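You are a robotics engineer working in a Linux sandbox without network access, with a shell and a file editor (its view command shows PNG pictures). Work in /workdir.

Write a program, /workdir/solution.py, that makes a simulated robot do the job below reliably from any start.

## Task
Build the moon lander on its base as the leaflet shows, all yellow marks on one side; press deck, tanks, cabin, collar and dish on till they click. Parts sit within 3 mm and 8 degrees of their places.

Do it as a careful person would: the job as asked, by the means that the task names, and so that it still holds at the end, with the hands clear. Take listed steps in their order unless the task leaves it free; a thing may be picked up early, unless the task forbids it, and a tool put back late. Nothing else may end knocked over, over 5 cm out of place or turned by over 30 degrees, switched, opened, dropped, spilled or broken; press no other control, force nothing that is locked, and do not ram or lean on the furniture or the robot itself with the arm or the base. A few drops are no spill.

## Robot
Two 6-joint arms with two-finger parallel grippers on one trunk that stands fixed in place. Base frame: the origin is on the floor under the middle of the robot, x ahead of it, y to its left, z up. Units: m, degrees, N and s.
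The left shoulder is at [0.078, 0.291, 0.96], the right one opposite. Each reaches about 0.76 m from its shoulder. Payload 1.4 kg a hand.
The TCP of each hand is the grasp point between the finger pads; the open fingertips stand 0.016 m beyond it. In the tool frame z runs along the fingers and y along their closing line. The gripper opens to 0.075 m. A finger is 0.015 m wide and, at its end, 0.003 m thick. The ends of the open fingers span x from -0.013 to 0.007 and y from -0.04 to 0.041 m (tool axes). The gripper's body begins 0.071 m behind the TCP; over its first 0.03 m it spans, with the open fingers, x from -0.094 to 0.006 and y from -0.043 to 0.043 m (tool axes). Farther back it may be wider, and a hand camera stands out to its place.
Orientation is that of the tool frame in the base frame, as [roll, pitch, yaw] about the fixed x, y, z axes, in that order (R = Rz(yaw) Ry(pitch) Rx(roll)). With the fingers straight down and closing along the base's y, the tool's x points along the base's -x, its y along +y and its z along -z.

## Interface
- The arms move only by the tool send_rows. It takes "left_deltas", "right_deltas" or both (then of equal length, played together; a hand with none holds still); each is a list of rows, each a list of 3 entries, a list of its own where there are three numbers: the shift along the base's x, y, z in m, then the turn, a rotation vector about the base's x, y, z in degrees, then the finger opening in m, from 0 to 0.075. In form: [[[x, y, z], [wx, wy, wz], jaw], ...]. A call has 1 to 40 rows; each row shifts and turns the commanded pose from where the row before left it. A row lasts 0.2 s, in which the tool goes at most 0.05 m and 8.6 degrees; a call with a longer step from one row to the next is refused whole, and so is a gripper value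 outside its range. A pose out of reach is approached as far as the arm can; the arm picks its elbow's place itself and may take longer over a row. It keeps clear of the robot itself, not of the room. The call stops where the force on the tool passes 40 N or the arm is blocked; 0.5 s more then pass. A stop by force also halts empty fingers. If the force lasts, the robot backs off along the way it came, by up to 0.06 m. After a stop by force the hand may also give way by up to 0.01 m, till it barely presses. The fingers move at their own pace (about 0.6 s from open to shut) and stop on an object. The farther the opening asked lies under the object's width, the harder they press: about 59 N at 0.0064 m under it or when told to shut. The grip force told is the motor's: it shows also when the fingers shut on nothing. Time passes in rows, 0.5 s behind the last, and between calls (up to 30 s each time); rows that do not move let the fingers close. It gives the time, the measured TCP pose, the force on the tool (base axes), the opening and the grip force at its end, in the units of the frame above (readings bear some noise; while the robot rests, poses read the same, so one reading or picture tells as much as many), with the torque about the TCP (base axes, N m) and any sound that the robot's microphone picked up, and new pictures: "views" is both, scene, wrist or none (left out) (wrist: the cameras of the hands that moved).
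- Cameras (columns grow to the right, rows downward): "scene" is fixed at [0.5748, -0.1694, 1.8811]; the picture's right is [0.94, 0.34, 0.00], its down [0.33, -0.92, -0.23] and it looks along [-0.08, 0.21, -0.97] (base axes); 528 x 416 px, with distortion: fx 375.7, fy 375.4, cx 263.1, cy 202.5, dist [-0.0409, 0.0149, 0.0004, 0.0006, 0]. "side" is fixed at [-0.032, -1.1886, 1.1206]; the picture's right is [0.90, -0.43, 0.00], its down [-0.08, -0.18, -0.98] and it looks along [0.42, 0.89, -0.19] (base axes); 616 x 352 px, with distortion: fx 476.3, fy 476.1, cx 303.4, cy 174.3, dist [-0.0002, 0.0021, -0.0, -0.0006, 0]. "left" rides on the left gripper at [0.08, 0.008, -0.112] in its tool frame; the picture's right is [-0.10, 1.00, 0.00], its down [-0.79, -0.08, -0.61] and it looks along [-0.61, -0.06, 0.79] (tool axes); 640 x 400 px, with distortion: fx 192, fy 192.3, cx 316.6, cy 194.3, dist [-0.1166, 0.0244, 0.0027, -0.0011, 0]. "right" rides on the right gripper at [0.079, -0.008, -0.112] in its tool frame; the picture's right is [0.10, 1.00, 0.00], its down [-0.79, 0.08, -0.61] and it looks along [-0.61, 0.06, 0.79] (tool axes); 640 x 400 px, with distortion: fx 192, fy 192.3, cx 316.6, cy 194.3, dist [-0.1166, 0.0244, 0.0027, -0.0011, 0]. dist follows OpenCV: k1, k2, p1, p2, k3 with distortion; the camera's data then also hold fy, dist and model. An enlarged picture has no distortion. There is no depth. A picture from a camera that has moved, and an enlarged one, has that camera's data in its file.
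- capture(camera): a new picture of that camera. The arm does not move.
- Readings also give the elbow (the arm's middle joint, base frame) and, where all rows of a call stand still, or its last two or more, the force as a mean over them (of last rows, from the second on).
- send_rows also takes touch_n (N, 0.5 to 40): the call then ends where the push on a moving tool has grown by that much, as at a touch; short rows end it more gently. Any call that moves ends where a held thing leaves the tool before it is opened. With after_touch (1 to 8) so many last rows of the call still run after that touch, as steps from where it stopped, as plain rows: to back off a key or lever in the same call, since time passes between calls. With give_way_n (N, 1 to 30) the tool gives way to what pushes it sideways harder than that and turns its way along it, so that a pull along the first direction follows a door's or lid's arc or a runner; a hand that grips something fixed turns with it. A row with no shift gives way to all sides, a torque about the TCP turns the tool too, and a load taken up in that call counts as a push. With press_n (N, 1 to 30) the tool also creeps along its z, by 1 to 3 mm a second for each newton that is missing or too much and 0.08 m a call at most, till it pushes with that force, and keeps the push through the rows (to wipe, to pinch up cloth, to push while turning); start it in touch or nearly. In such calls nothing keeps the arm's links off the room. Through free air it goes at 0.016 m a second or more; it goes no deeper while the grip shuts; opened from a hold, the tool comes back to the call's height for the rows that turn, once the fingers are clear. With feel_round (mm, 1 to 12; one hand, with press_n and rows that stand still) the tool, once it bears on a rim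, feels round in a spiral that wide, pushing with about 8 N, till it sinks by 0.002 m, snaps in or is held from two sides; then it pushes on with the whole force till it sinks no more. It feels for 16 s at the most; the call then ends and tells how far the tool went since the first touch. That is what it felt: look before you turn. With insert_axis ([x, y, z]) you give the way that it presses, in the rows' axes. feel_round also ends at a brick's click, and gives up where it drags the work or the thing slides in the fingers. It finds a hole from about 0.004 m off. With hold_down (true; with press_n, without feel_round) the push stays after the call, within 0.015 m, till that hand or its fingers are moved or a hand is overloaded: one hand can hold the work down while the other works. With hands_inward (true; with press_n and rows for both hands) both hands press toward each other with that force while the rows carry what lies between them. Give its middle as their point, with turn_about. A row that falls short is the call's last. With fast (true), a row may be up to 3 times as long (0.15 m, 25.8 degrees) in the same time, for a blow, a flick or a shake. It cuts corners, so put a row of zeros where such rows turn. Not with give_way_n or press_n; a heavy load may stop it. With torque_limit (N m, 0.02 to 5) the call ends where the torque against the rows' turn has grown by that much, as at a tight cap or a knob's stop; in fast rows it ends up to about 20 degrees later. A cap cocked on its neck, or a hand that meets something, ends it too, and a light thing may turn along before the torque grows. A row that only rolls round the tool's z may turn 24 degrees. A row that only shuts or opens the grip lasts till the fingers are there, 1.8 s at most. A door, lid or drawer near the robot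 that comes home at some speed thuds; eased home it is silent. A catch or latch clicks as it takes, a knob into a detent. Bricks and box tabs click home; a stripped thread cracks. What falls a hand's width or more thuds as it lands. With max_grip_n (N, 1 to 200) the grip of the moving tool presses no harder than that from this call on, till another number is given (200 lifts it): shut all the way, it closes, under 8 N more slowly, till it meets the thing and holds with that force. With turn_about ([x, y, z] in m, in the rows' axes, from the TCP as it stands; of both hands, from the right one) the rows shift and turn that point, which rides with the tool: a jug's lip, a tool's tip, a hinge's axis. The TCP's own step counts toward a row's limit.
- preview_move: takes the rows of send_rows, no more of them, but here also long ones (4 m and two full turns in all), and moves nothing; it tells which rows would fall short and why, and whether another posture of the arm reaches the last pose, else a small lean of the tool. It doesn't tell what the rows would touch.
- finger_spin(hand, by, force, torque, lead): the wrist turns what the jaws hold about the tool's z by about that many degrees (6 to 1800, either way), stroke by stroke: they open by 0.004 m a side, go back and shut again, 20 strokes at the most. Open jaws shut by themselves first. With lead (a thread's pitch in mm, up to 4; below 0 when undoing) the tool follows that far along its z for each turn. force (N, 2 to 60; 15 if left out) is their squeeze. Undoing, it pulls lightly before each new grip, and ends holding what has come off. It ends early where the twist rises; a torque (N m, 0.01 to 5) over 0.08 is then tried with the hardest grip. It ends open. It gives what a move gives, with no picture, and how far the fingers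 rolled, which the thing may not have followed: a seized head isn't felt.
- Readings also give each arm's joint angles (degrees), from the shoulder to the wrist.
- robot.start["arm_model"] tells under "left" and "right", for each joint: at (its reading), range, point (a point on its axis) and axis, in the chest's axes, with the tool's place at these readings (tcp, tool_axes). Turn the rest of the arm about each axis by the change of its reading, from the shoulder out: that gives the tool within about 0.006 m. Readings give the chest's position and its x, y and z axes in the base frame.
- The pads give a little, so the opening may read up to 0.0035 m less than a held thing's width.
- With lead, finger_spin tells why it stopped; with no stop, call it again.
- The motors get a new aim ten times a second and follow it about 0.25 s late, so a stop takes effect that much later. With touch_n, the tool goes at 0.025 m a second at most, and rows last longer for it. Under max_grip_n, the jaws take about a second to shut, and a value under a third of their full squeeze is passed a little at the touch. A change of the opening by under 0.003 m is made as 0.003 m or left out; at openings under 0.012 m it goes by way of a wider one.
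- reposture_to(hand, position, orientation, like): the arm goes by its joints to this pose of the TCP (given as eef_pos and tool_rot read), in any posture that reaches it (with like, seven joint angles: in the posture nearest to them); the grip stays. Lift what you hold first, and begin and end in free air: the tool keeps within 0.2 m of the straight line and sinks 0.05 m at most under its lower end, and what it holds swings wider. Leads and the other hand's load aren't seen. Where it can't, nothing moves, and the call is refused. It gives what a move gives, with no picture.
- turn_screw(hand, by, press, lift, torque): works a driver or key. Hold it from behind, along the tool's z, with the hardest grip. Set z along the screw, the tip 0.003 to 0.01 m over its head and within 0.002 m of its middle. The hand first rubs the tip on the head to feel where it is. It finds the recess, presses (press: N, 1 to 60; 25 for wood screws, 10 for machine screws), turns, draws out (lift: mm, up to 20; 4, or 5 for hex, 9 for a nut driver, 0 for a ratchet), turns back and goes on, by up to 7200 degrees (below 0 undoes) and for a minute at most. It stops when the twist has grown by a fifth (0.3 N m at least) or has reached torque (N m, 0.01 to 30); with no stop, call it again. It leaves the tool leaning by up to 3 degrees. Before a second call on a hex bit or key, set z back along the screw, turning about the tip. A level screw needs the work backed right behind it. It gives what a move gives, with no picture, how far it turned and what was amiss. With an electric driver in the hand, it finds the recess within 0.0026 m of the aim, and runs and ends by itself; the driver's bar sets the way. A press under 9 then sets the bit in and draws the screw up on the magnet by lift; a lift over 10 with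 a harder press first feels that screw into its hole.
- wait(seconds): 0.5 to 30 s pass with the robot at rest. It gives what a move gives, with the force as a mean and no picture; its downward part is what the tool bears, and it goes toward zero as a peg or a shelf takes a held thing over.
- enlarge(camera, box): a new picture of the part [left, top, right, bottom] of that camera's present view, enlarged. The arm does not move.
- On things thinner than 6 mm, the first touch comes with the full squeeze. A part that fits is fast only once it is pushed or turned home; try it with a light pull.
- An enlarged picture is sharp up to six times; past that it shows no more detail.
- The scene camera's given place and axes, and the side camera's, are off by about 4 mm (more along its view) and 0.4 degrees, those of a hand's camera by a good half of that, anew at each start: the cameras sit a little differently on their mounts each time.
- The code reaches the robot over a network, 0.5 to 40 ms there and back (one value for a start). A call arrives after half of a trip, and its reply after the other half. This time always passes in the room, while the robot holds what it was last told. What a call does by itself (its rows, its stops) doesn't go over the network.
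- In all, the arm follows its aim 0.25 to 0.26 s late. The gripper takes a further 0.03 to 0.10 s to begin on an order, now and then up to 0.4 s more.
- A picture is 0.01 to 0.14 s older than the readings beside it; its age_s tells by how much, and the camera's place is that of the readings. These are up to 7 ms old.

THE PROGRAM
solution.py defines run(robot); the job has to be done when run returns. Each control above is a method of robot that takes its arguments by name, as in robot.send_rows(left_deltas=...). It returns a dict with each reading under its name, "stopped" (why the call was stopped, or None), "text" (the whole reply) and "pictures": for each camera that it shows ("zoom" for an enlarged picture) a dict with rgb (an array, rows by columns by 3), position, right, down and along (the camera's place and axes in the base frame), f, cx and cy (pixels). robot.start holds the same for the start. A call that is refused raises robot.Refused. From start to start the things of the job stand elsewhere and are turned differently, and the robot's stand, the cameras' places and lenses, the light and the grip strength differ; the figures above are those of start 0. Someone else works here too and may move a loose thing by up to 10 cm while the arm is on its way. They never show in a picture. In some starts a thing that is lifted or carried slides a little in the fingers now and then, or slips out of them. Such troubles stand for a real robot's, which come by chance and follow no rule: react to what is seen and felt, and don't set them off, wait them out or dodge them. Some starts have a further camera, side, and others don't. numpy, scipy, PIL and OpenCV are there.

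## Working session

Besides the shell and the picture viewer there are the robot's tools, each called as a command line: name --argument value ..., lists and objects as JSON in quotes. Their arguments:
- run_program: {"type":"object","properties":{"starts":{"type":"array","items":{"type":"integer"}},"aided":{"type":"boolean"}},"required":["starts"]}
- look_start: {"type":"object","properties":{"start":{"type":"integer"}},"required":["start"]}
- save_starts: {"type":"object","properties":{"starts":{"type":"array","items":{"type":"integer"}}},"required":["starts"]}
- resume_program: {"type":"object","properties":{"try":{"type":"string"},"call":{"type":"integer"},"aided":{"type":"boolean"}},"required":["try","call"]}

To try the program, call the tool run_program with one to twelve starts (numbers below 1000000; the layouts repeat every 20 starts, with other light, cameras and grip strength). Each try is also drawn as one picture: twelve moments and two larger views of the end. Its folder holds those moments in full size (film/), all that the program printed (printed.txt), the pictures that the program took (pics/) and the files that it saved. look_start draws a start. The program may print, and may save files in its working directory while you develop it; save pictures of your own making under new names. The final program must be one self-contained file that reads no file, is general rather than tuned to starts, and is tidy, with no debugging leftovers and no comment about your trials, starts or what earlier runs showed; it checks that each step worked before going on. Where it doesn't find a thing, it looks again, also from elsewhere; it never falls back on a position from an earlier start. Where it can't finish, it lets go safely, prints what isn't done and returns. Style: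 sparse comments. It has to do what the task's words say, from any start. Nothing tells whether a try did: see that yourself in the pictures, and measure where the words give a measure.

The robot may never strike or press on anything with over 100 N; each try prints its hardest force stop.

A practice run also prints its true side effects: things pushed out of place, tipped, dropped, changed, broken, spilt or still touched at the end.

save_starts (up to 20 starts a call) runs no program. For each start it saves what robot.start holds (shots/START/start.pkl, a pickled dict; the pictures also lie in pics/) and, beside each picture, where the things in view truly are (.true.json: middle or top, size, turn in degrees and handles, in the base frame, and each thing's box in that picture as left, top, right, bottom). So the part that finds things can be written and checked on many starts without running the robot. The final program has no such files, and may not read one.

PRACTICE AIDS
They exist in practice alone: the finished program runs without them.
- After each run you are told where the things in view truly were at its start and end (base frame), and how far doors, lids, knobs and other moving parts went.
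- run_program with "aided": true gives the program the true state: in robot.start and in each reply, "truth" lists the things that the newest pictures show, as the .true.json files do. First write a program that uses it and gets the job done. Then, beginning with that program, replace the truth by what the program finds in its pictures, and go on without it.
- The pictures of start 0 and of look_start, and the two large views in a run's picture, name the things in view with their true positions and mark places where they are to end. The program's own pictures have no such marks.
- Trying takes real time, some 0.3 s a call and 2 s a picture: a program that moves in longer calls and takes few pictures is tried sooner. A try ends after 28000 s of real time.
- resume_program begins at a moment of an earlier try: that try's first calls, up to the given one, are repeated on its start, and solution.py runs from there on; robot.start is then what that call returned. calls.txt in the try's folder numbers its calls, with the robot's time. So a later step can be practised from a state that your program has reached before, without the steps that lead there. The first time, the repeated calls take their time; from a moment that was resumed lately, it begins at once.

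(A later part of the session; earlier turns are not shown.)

View /workdir/v/c.png

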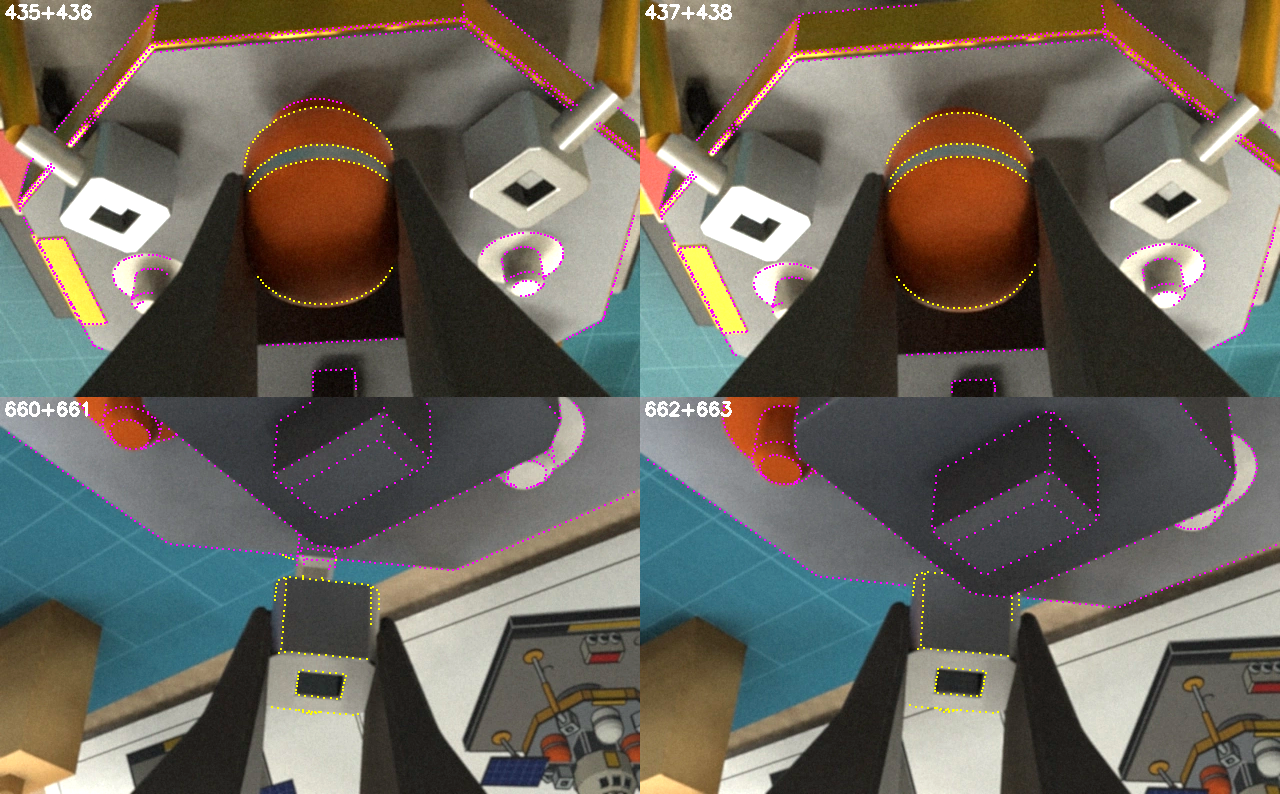

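```bash
cd /workdir; python al.py 015_start22 600 | cut -c1-700; python al.py 015_start30 500| cut -c1-500; python al.py 015_start37 500| cut -c1-600; grep '== .* fit' runs/015_start{22,30}/out.txt | sed -E 's/ +/ /g' | cut -c19-120 | tail -22
```

```text
## 015_start22
p25 p31 =1.05,-0.01,-0.88
608 white tank pick L 0.3 |620 fit L 0.3 z[0.5 -0 -0.9] c450 a5 s(-0.6,-0.0,-5.0) p13 SNAP p19 =0.1,-0.03,-0.1
646 white tank pick L 6.4 |660 fit L 6.5 z[0.6 0 -0.8] c480 a7 s(1.5,-0.4,-0.7) p6 s(1.8,0.3,-7.8) SNAP p13 =1.75,-0.61,-1.06
   692 HITCH straight < lift < fit the left arm cannot reach
   700 NOTE survey 6 loose []
700 orange tank pick L 2.2 |725 fit L 2.5 z[0.8 0 -0.6] c536 a7 s(-1.7,0.0,-0.2) p6 s(1.0,-0.3,-7.0) SNAP p13 =1.66,0.02,-0.32
755 cabin pick L 1.7 |774 fit L 0.5 z[0.7 0.4 -0.6] c575 a3 s(-0.2,0.5,-1.2) p6 s(0.7,0.3,-7.5) p13 SNAP p19 =0.47,0.04,0.53
800 wing pick L 8.4 |815 HO R 8.0 |853 fit R 1.0 z[-0.1 -1 0] c624 a4 s(-0.0,-0.2,-0.2) p6 s(1.1,-0.5,-0.2) s(0.9,-0.3,-0.3) p6 s(0.7,-0.1,-0.2) a4 s(-2.0,0.5,-0.3) s(-2.2,0.5,-0.3) s(-2.6,0.4,-0.3) a5 s(0.9,-0.4,-0.3) p6 s(1.3,0.4,-0.2) s(1.1,0.1,-0.2) p6 s(1.0,0.2,-0.1) a3 s(-0.3,-0.4,-0.3) p6 s(-0.2,0.2,-0.3) s(-0.8,0.2,-0.3) p6 s(0.4,0.2,-0.1) a3 s(-2.4,0.1,-0.3) a3 s(2.2,0.3,-0.2)
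   949 HITCH engage < fit the wing does not find its peg |951 fit R 2.6 z[-0.1 -1 -0] c713 a3 s(0.0,-0.4,-0.2) p6 s(1.9,-0.1,0.0) a5 s(-1.7,-0.3,-0.2) p6 s(0.4,0.7,-0.2) s(0.6,0.5,-0.1) p6 s(0.5,0.7,-0.0) a3 s(1.4,0.3,-0.2) p6 s(1.7,-0.5,-0.1) s(1.2,-0.5,-0.1) p6 s(0.9,-0.1,-0.0) a4 s(-0.0,0.7,-0.3) p6 s(0.6,-0.3,-0.1) s(0.7,-0.5,-0.1) p6 s(0.4,-0.1,0.0) a3 s(-3.2,0.5,-0.1) a3 s(0.5,1.8,-0.3)
   1039 HITCH engage < fit the wing does not find its peg
   1039 NOTE aborted
   1039 cpu 95 real 1735 MB 460
## 015_start30
|511 fit L 0.1 z[0.6 -0 -0.8] c352 a4 s(-1.9,-1.0,-0.0) s(-1.8,-1.6,0.7) s(-1.4,-2.2,-0.1) a5 s(-1.7,-0.0,-0.2) SNAP p6 s(0.6,0.1,-8.0) p13 p19 p25 p31 =0.74,0.15,-0.13
559 white tank pick L 0.5
   567 HITCH inspect < pick the white tank is not where it was
   575 NOTE survey 8 loose []
575 white tank pick L 0.5 |606 fit L 0.0 z[0.4 -0 -0.9] c423 a6 s(-0.3,0.0,-6.8) p13 SNAP p19 =0.14,0.02,-0.25
633 orange tank pick R 1.0 |662 fit R 1.3 z[0.8 0 -0.6] c460 a8 s(-1.1,0.1,-1.7) p13 SNAP p19 =-0.5,-0.08,0.17
694 white tank pick L 5.8 |716 fit L 5.1 z[0.6 -0 -0.8] c501 a8 s(-1.1,0.2,-0.2) SNAP p6 s(-0.3,0.4,-8.5) p13 p19 p25 p31 =-0.84,-0.22,-0.44
   753 HITCH straight < lift < fit the left arm cannot reach
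   762 NOTE survey 5 loose []
762 cabin pick L 1.1 |786 fit L 0.3 z[0.7 0.4 -0.6] c558 a2 s(-1.0,-0.7,2.4) s(-1.5,-1.3,0.5) s(-1.8,-1.5,2.5) s(-1.5,-1.4,0.5) a3 s(-1.5,0.1,0.2) p6 s(0.7,-0.1,-6.7) p13 SNAP p19 =0.64,0.05,0.96
   824 HITCH straight < lift < fit the left arm cannot reach
   824 NOTE aborted
   824 cpu 91 real 1349 MB 459
## 015_start37
|501 fit L 0.1 z[0.4 -0 -0.9] c366 a3 s(0.5,0.3,-5.9) p4 =0.88,-0.13,0.21
521 white tank pick L 0.4 |536 fit L 0.0 z[0.3 0 -1] c391 a6 s(-0.6,-0.1,-4.7) p13 SNAP p19 =-0.03,0.05,-0.03
562 white tank pick L 1.0 |576 fit L 0.9 z[0.4 0 -0.9] c424 a4 s(-1.9,-0.3,-0.4) p6 s(-1.4,-0.3,-0.2) s(-1.4,-0.3,-0.1) p6 s(-1.2,-0.3,-0.2) a1 s(-1.0,-0.3,-0.2) p6 s(-1.0,-0.3,-0.2) s(-1.0,-0.3,-0.2) p6 s(-1.0,-0.3,-0.1) a9 s(1.0,-0.3,-7.3) SNAP p13 =0.23,-0.04,-0.46
638 orange tank pick L 0.4 |652 fit L 0.0 z[0.3 0 -1] c491 a3 s(-0.3,0.1,-7.0) p13 SNAP p19 =-0.01,-0.04,-0.24
673 orange tank pick L 0.8 |691 fit L 0.2 z[0.3 -0 -1] c519 a3 s(-1.1,-0.9,-1.3) p6 s(-1.0,-1.1,-1.3) s(-1.0,-1.2,-1.2) p6 s(-1.0,-1.1,-1.2) a4 s(-3.8,-1.2,-1.2) a4 s(-0.1,-1.0,-1.4) p6 s(-0.2,-1.3,-1.2) s(-0.3,-1.4,-1.2) p6 s(-0.3,-1.3,-1.2) a1 s(-2.4,-1.4,-1.2) a3 s(-3.4,-0.2,-1.0) a9 s(2.9,-0.7,-1.4)
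   781 HITCH engage < fit the orange tank does not find its peg |783 fit L 2.1 z[0.3 -0 -1] c601 a3 s(0.7,0.7,-8.4) p13 SNAP p19 =1.33,-0.24,-1.61
802 cabin pick L 0.1 |824 fit L 0.2 z[0.2 -0.1 -1] c631 a2 s(0.1,0.2,-6.9) SNAP p13 =-0.05,-0.13,0.13
842 wing pick R 0.4 |862 fit R 0.0 z[-0.4 0 -0.9] c656 a3 s(-0.4,0.1,-7.3) p4 =0.3,-0.19,0.68
881 wing pick L 0.5 |900 fit L 0.1 z[-0.4 -0 -0.9] c682 a4 s(-0.3,0.0,-6.1) p4 =0.43,0.29,0.81
920 collar pick R 0.7 |939 fit R 0.8 z[0.4 -0 -0.9] c712 a8 s(0.1,0.1,-6.1) SNAP p13 =0.39,-0.04,-0.39
968 dish pick R 0.6 |982 fit R 0.0 z[0.6 0 -0.8] c748 a5 s(-1.1,0.1,-3.9) SNAP p13 =-0.52,-0.01,1.21
   1011 cpu 103 real 1627 MB 461
ut.txt: 276.4 == leg fit right 0.0 q [35. 50. 78. -3. 78. -5.] grip [-1. 12. 22.] [ 0.1 -0.8 -0.6] [1.
ut.txt: 364.7 == leg fit left 0.0 q [ 18. 50. 75. 7. 74. -22.] grip [-1. 12. 24.] [ 0. -0.8 -0.6] [1. 
ut.txt: 537.5 == leg fit left 5.3 q [ 25. 63. 50. 23. 79. -15.] grip [-8. -0. 19.] [ 0.7 0. -0.7] [-0.
ut.txt: 579.3 == orange tank fit left 1.3 q [22. 52. 67. 26. 88. -8.] grip [-10. 0. 19.] [ 0.6 -0. -0.
ut.txt: 620.1 == white tank fit left 0.3 q [ 31. 55. 59. 40. 108. 26.] grip [-6. 0. 21.] [ 0.5 -0. -0.
ut.txt: 660.3 == white tank fit left 6.5 q [ 29. 68. 36. 39. 112. 21.] grip [-7. -0. 26.] [ 0.6 0. -0.
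ut.txt: 724.7 == orange tank fit left 2.5 q [ 38. 60. 54. 27. 132. 38.] grip [-5. 0. 26.] [ 0.8 0. -0.
ut.txt: 773.8 == cabin fit left 0.5 q [ 36. 63. 42. 48. 138. 53.] grip [-8. -4. 21.] [ 0.7 0.4 -0.6] [
ut.txt: 852.7 == wing fit right 1.0 q [ 51. 73. 77. -62. 144. 92.] grip [39. 23. 1.] [-0.1 -1. 0. ] [0
ut.txt: 951.4 == wing fit right 2.6 q [ 51. 73. 75. -62. 147. 89.] grip [39. 23. 1.] [-0.1 -1. -0. ] [
ut.txt: 71.4 == bell fit left 0.0 q [ 35. 59. 55. 39. 106. 32.] grip [-7. -0. 41.] [ 0.5 0. -0.9] [0. 
ut.txt: 117.4 == rover fit right 0.5 q [ 39. 53. 73. 35. 105. 35.] grip [ 0. -7. 19.] [-0. 0.4 -0.9] [
ut.txt: 175.2 == deck fit left 0.0 q [ 35. 58. 50. 44. 106. 33.] grip [-6. -0. 37.] [ 0.5 0. -0.9] [-0
ut.txt: 225.4 == leg fit right 0.7 q [ 29. 43. 80. 28. 84. -14.] grip [ 8. -0. 19.] [-0.5 0. -0.9] [-0
ut.txt: 289.0 == leg fit right 0.0 q [35. 39. 98. -7. 83. -6.] grip [-0. 12. 23.] [ 0. -0.8 -0.6] [ 1.
ut.txt: 365.7 == leg fit left 0.0 q [ 23. 41. 92. -6. 72. -12.] grip [ 0. 13. 23.] [-0. -0.8 -0.6] [ 1
ut.txt: 472.2 == leg fit left 5.4 q [31. 56. 58. 19. 80. -9.] grip [-6. 0. 19.] [ 0.6 -0. -0.8] [ 0. 1
ut.txt: 511.1 == orange tank fit left 0.1 q [ 22. 58. 51. 52. 57. -62.] grip [-5. 0. 22.] [ 0.6 -0. -0
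ut.txt: 605.7 == white tank fit left 0.0 q [ 36. 53. 57. 47. 103. 35.] grip [-6. 0. 28.] [ 0.4 -0. -0.
ut.txt: 661.9 == orange tank fit right 1.3 q [ 18. 58. 58. 45. 45. -64.] grip [-8. -0. 17.] [ 0.8 0. -
ut.txt: 716.1 == white tank fit left 5.1 q [ 33. 61. 46. 39. 108. 31.] grip [-7. 0. 27.] [ 0.6 -0. -0.
ut.txt: 785.5 == cabin fit left 0.3 q [ 42. 59. 47. 51. 137. 66.] grip [-8. -5. 23.] [ 0.7 0.4 -0.6] [
```

```bash
cd /workdir; ls; wc -l src/*.py; cat solution.py; cat dev.py
```

```text
__pycache__
al.py
al.sh
am.py
an5.py
an6.py
ba.py
ba0.pkl
ba1.pkl
c1.py
c2.py
c3.py
cams0.pkl
cols.pkl
cs.py
cs2.py
d1.py
d2.py
dall.sh
dev.py
ds.py
e1.py
e2.py
e3.py
e4.py
e5.py
e6.py
fcal.py
fcal2.py
k0.py
k1.py
k2.py
lf.py
lg.sh
lib0.py
lib1.py
m1.py
mats.pkl
mem.py
models_dev.py
mv.py
o1.txt
o2.txt
p1.py
p2.py
p3.py
pics
runs
sf.py
shots
solution.py
src
start0
sv.py
sv2.py
t1.py
tr.py
v
vw.py
wl.py
    87 src/a_math.py
   134 src/b_shape.py
   144 src/c_models.py
   179 src/c_parts.py
   278 src/d_view.py
   287 src/e_arm.py
   102 src/f_world.py
   200 src/g_plan.py
    52 src/h_find.py
   280 src/h_scan.py
   315 src/i_work.py
   123 src/j_job.py
  2181 total
import sys; sys.path.insert(0,'/workdir')
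import dev
def run(robot): dev.dev_run(robot,maxh=3)
import glob,pickle,sys,time,os,json
for _k in('OMP_NUM_THREADS','OPENBLAS_NUM_THREADS'): os.environ[_k]='1'
from PIL import Image
for _f in sorted(glob.glob('/workdir/src/*.py')): exec(compile(open(_f).read(),_f,'exec'))
np.set_printoptions(precision=4,suppress=True,linewidth=200)
def load(name):
    d=pickle.load(open(name+'.pkl','rb'));d['rgb']=np.array(Image.open(name+'.png').convert('RGB'));return d
def overlay(view,items,others=(),scale=1,gain=1.4,col=(255,0,255),spacing=3):
    im=cv2.resize(np.clip(view.rgb*float(gain),0,255).astype(np.uint8),None,fx=scale,fy=scale,interpolation=cv2.INTER_CUBIC)
    for it in items:
        sh,T=it[:2]
        k,uv,n=visible_edges(view,sh,T,[o for o in others if o[1] is not T],spacing/scale)
        for u in np.round((uv+.5)*scale-.5).astype(int): im[u[1],u[0]]=it[2] if len(it)>2 else col
    return im
def montage(ims,out,cols=2):
    h=max(i.shape[0] for i in ims);w=max(i.shape[1] for i in ims);rows=-(-len(ims)//cols)
    M=np.zeros((h*rows,w*cols,3),np.uint8)
    for j,im in enumerate(ims): M[j//cols*h:j//cols*h+im.shape[0],j%cols*w:j%cols*w+im.shape[1]]=im
    Image.fromarray(M).save(out)

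TRUE={'engine bell':'bell','landing leg':'leg','solar wing':'wing','moon rover':'rover','descent deck':'deck','orange lander tank':'orange tank','white lander tank':'white tank','crew cabin':'cabin','docking collar':'collar','dish antenna':'dish'}
def true_part(t):
    k=KINDS[TRUE[t['name']]]
    R=turn(EZ,t['yaw']+(90 if k.name in('deck','cabin') else 0))@turn(EX,t['tilt'])
    return Thing(k.shape,frame(R,np.array(t['centre'])-R@k.shape.centre),k)
def mat_at(s):
    c={12:(.466,-.10),14:(.465,.08),17:(.413,-.03)}.get(s%20) or pickle.load(open('/workdir/mats.pkl','rb'))[s%20][:2,3]
    return frame(p=[*c,.749])
def true_world(s):
    from tr import truth
    M=mat_at(s);w=World(Thing(MAT,M),Thing(BASE,M@frame(p=[.03,0,0])),Thing(RACK,M@frame(p=[.115,-.27,0])))
    w.parts=[true_part(t) for t in truth(s%20)]
    w.clutter=[box_thing((0,-.3,0),(.01,.25,.25),M@frame(turn(EY,35),[.19,0,-.009]))]
    return w

cv2.setNumThreads(1)
class LOG: f=None;t=0;n=0;t0=time.time()
def log(*a):
    if LOG.f: print(f'{LOG.t:6.1f}',*a,file=LOG.f,flush=True)
def start_log(): LOG.f=open('out.txt','w');os.makedirs('dbg',exist_ok=True)
def log_reply(arm,r):
    LOG.t=r.get('time_s',LOG.t);ex=[l for l in r['text'].split('\n') if not l.startswith(('left_','right_','chest','time_s','left joints allow','right joints allow','truth'))]
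    if arm in('capture','enlarge'): ex=[l for l in ex if 'heard' in l]
    if ex or r.get('stopped'): log('  REPLY',arm,r.get('stopped'),ex)
def keep(obj,name):
    for v in (obj if isinstance(obj,(list,tuple)) else obj.values() if isinstance(obj,dict) else [obj]):
        if isinstance(v,View): v.blurs={}
    pickle.dump(obj,open(name,'wb'))

NAMES={MAT:'mat',BASE:'base',RACK:'rack',PALM:'palm',CAMERA:'camera',FINGERS[1]:'f1',FINGERS[-1]:'f-1',**{k.shape:n for n,k in KINDS.items()}}
SHAPES={n:s for s,n in NAMES.items()}
def log_fit(sights,prior,root,best):
    if not LOG.f or not getattr(LOG,'fits',1): return
    LOG.n+=1;d=between(prior,best.T);nm=lambda L:[(NAMES[s],T,g) for s,T,g in L if s in NAMES]
    log(f'  fit#{LOG.n}','+'.join(NAMES[s.shape] for s in sights),'cam' if sights[0].T is not None else 'obj',f'score {best.score:.2f} n {best.count} strain {best.strain:.1f}',np.round(d[:3]/MM,1),np.round(np.degrees(d[3:]),1))
    views=list({id(s.view):s.view for s in sights}.values())
    if views[0].size[0]>700: return
    S=[(views.index(s.view),NAMES[s.shape],nm(s.others),s.T,s.spacing) for s in sights]
    V=[dict(png=cv2.imencode('.webp',v.rgb,[cv2.IMWRITE_WEBP_QUALITY,97])[1],f=v.f,c=v.c,dist=v.dist,T=v.T,size=v.size,given=v.given,riders=nm(v.riders)) for v in views]
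    pickle.dump((V,S,prior,root,best.T),open(f'dbg/{LOG.n}.pkl','wb'))
def load_fit(run,n):
    V,S,prior,root,X=pickle.load(open(glob.glob(f'/workdir/runs/{run}*/dbg/{n}.pkl')[0],'rb'));views=[];un=lambda L:[(SHAPES[s],T,g) for s,T,g in L]
    for d in V:
        v=View.__new__(View);v.__dict__.update(d);v.rgb=cv2.imdecode(d['png'],1);v.blurs={};v.riders=un(d['riders']);views.append(v)
    return [Sight(views[i],SHAPES[n],un(o),T,sp) for i,n,o,T,sp in S],prior,root,X
def draw_fit(sights,X,gain=1.5,im=None,col=(255,0,255)):
    v=sights[0].view
    if im is None: im=np.clip(v.rgb*float(gain),0,255).astype(np.uint8)
    for s in sights:
        if s.view is v:
            for u in np.round(s.edges(X)[1]).astype(int): im[u[1]:u[1]+2,u[0]:u[0]+2]=col
    return im

def log_follow(arm,before,way,aim,motor,n,hold):
    if LOG.f:
        with open('moves.txt','a') as f: print(LOG.t,arm.side,n,hold,*np.r_[before,way,aim,motor,arm.q].round(3),file=f)
        log('  follow',arm.name,'step',np.round(motor-before,2),'miss',np.round(arm.q-motor,2))

import traceback
class _P(pickle.Pickler):
    def persistent_id(s,o):
        if isinstance(o,Shape) and o in NAMES: return ('s',NAMES[o])
        if isinstance(o,Kind): return ('k',o.name)
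        if isinstance(o,Controls): return ('c','')
        if isinstance(o,Plan): return ('n','')
def checkpoint(job):
    if LOG.f:
        for a in job.arms: a.lens.rgb=None;a.lens.blurs={}
        _P(open(f'dbg/state{job.robot.calls}.pkl','wb')).dump(job)
def restore(robot,path):
    C=Controls(robot) if robot else None
    class U(pickle.Unpickler):
        def persistent_load(s,i): return SHAPES[i[1]] if i[0]=='s' else {**KINDS,**{k.name:k for k in FIXTURES}}[i[1]] if i[0]=='k' else C if i[0]=='c' else None
    job=U(open(glob.glob(path)[0],'rb')).load()
    if C: C.calls=int(path.split('state')[-1][:-4])
    return job
class Abort(Exception): pass
def log_hitch(job):
    log('HITCH',' < '.join(f'{f.name}' for f in traceback.extract_tb(sys.exc_info()[2])[::-1]),sys.exc_info()[1]);LOG.h=getattr(LOG,'h',0)+1
    if LOG.h>=getattr(LOG,'maxh',6): raise Abort()
def log_survey(whole,w):
    if LOG.f:
        log('NOTE survey',len(w.loose()),'loose',[(p.kind.name,round(float(p.score),2)) for p in w.loose() if getattr(p,'score',9)<1.15]);whole.blurs={}
        cv2.imwrite(f'dbg/survey{int(LOG.t)}.jpg',overlay(whole,[(p.shape,p.T) for p in w.parts],[(t.shape,t.T,0) for t in (w.rack,w.base)],gain=1.1)[...,::-1]);whole.blurs={}
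        _P(open(f'dbg/survey{int(LOG.t)}.pkl','wb')).dump(whole)
def dev_run(robot,state=None,maxh=6):
    import resource
    start_log();LOG.maxh=maxh
    try:
        if state: restore(robot,f'/workdir/runs/{state[0]}*/dbg/state{state[1]}.pkl').build()
        else: run(robot)
    except Abort: log("NOTE aborted")
    except Exception: log(traceback.format_exc())
    log('cpu',round(time.process_time()),'real',round(time.time()-LOG.t0),'MB',resource.getrusage(0).ru_maxrss//1024)
```

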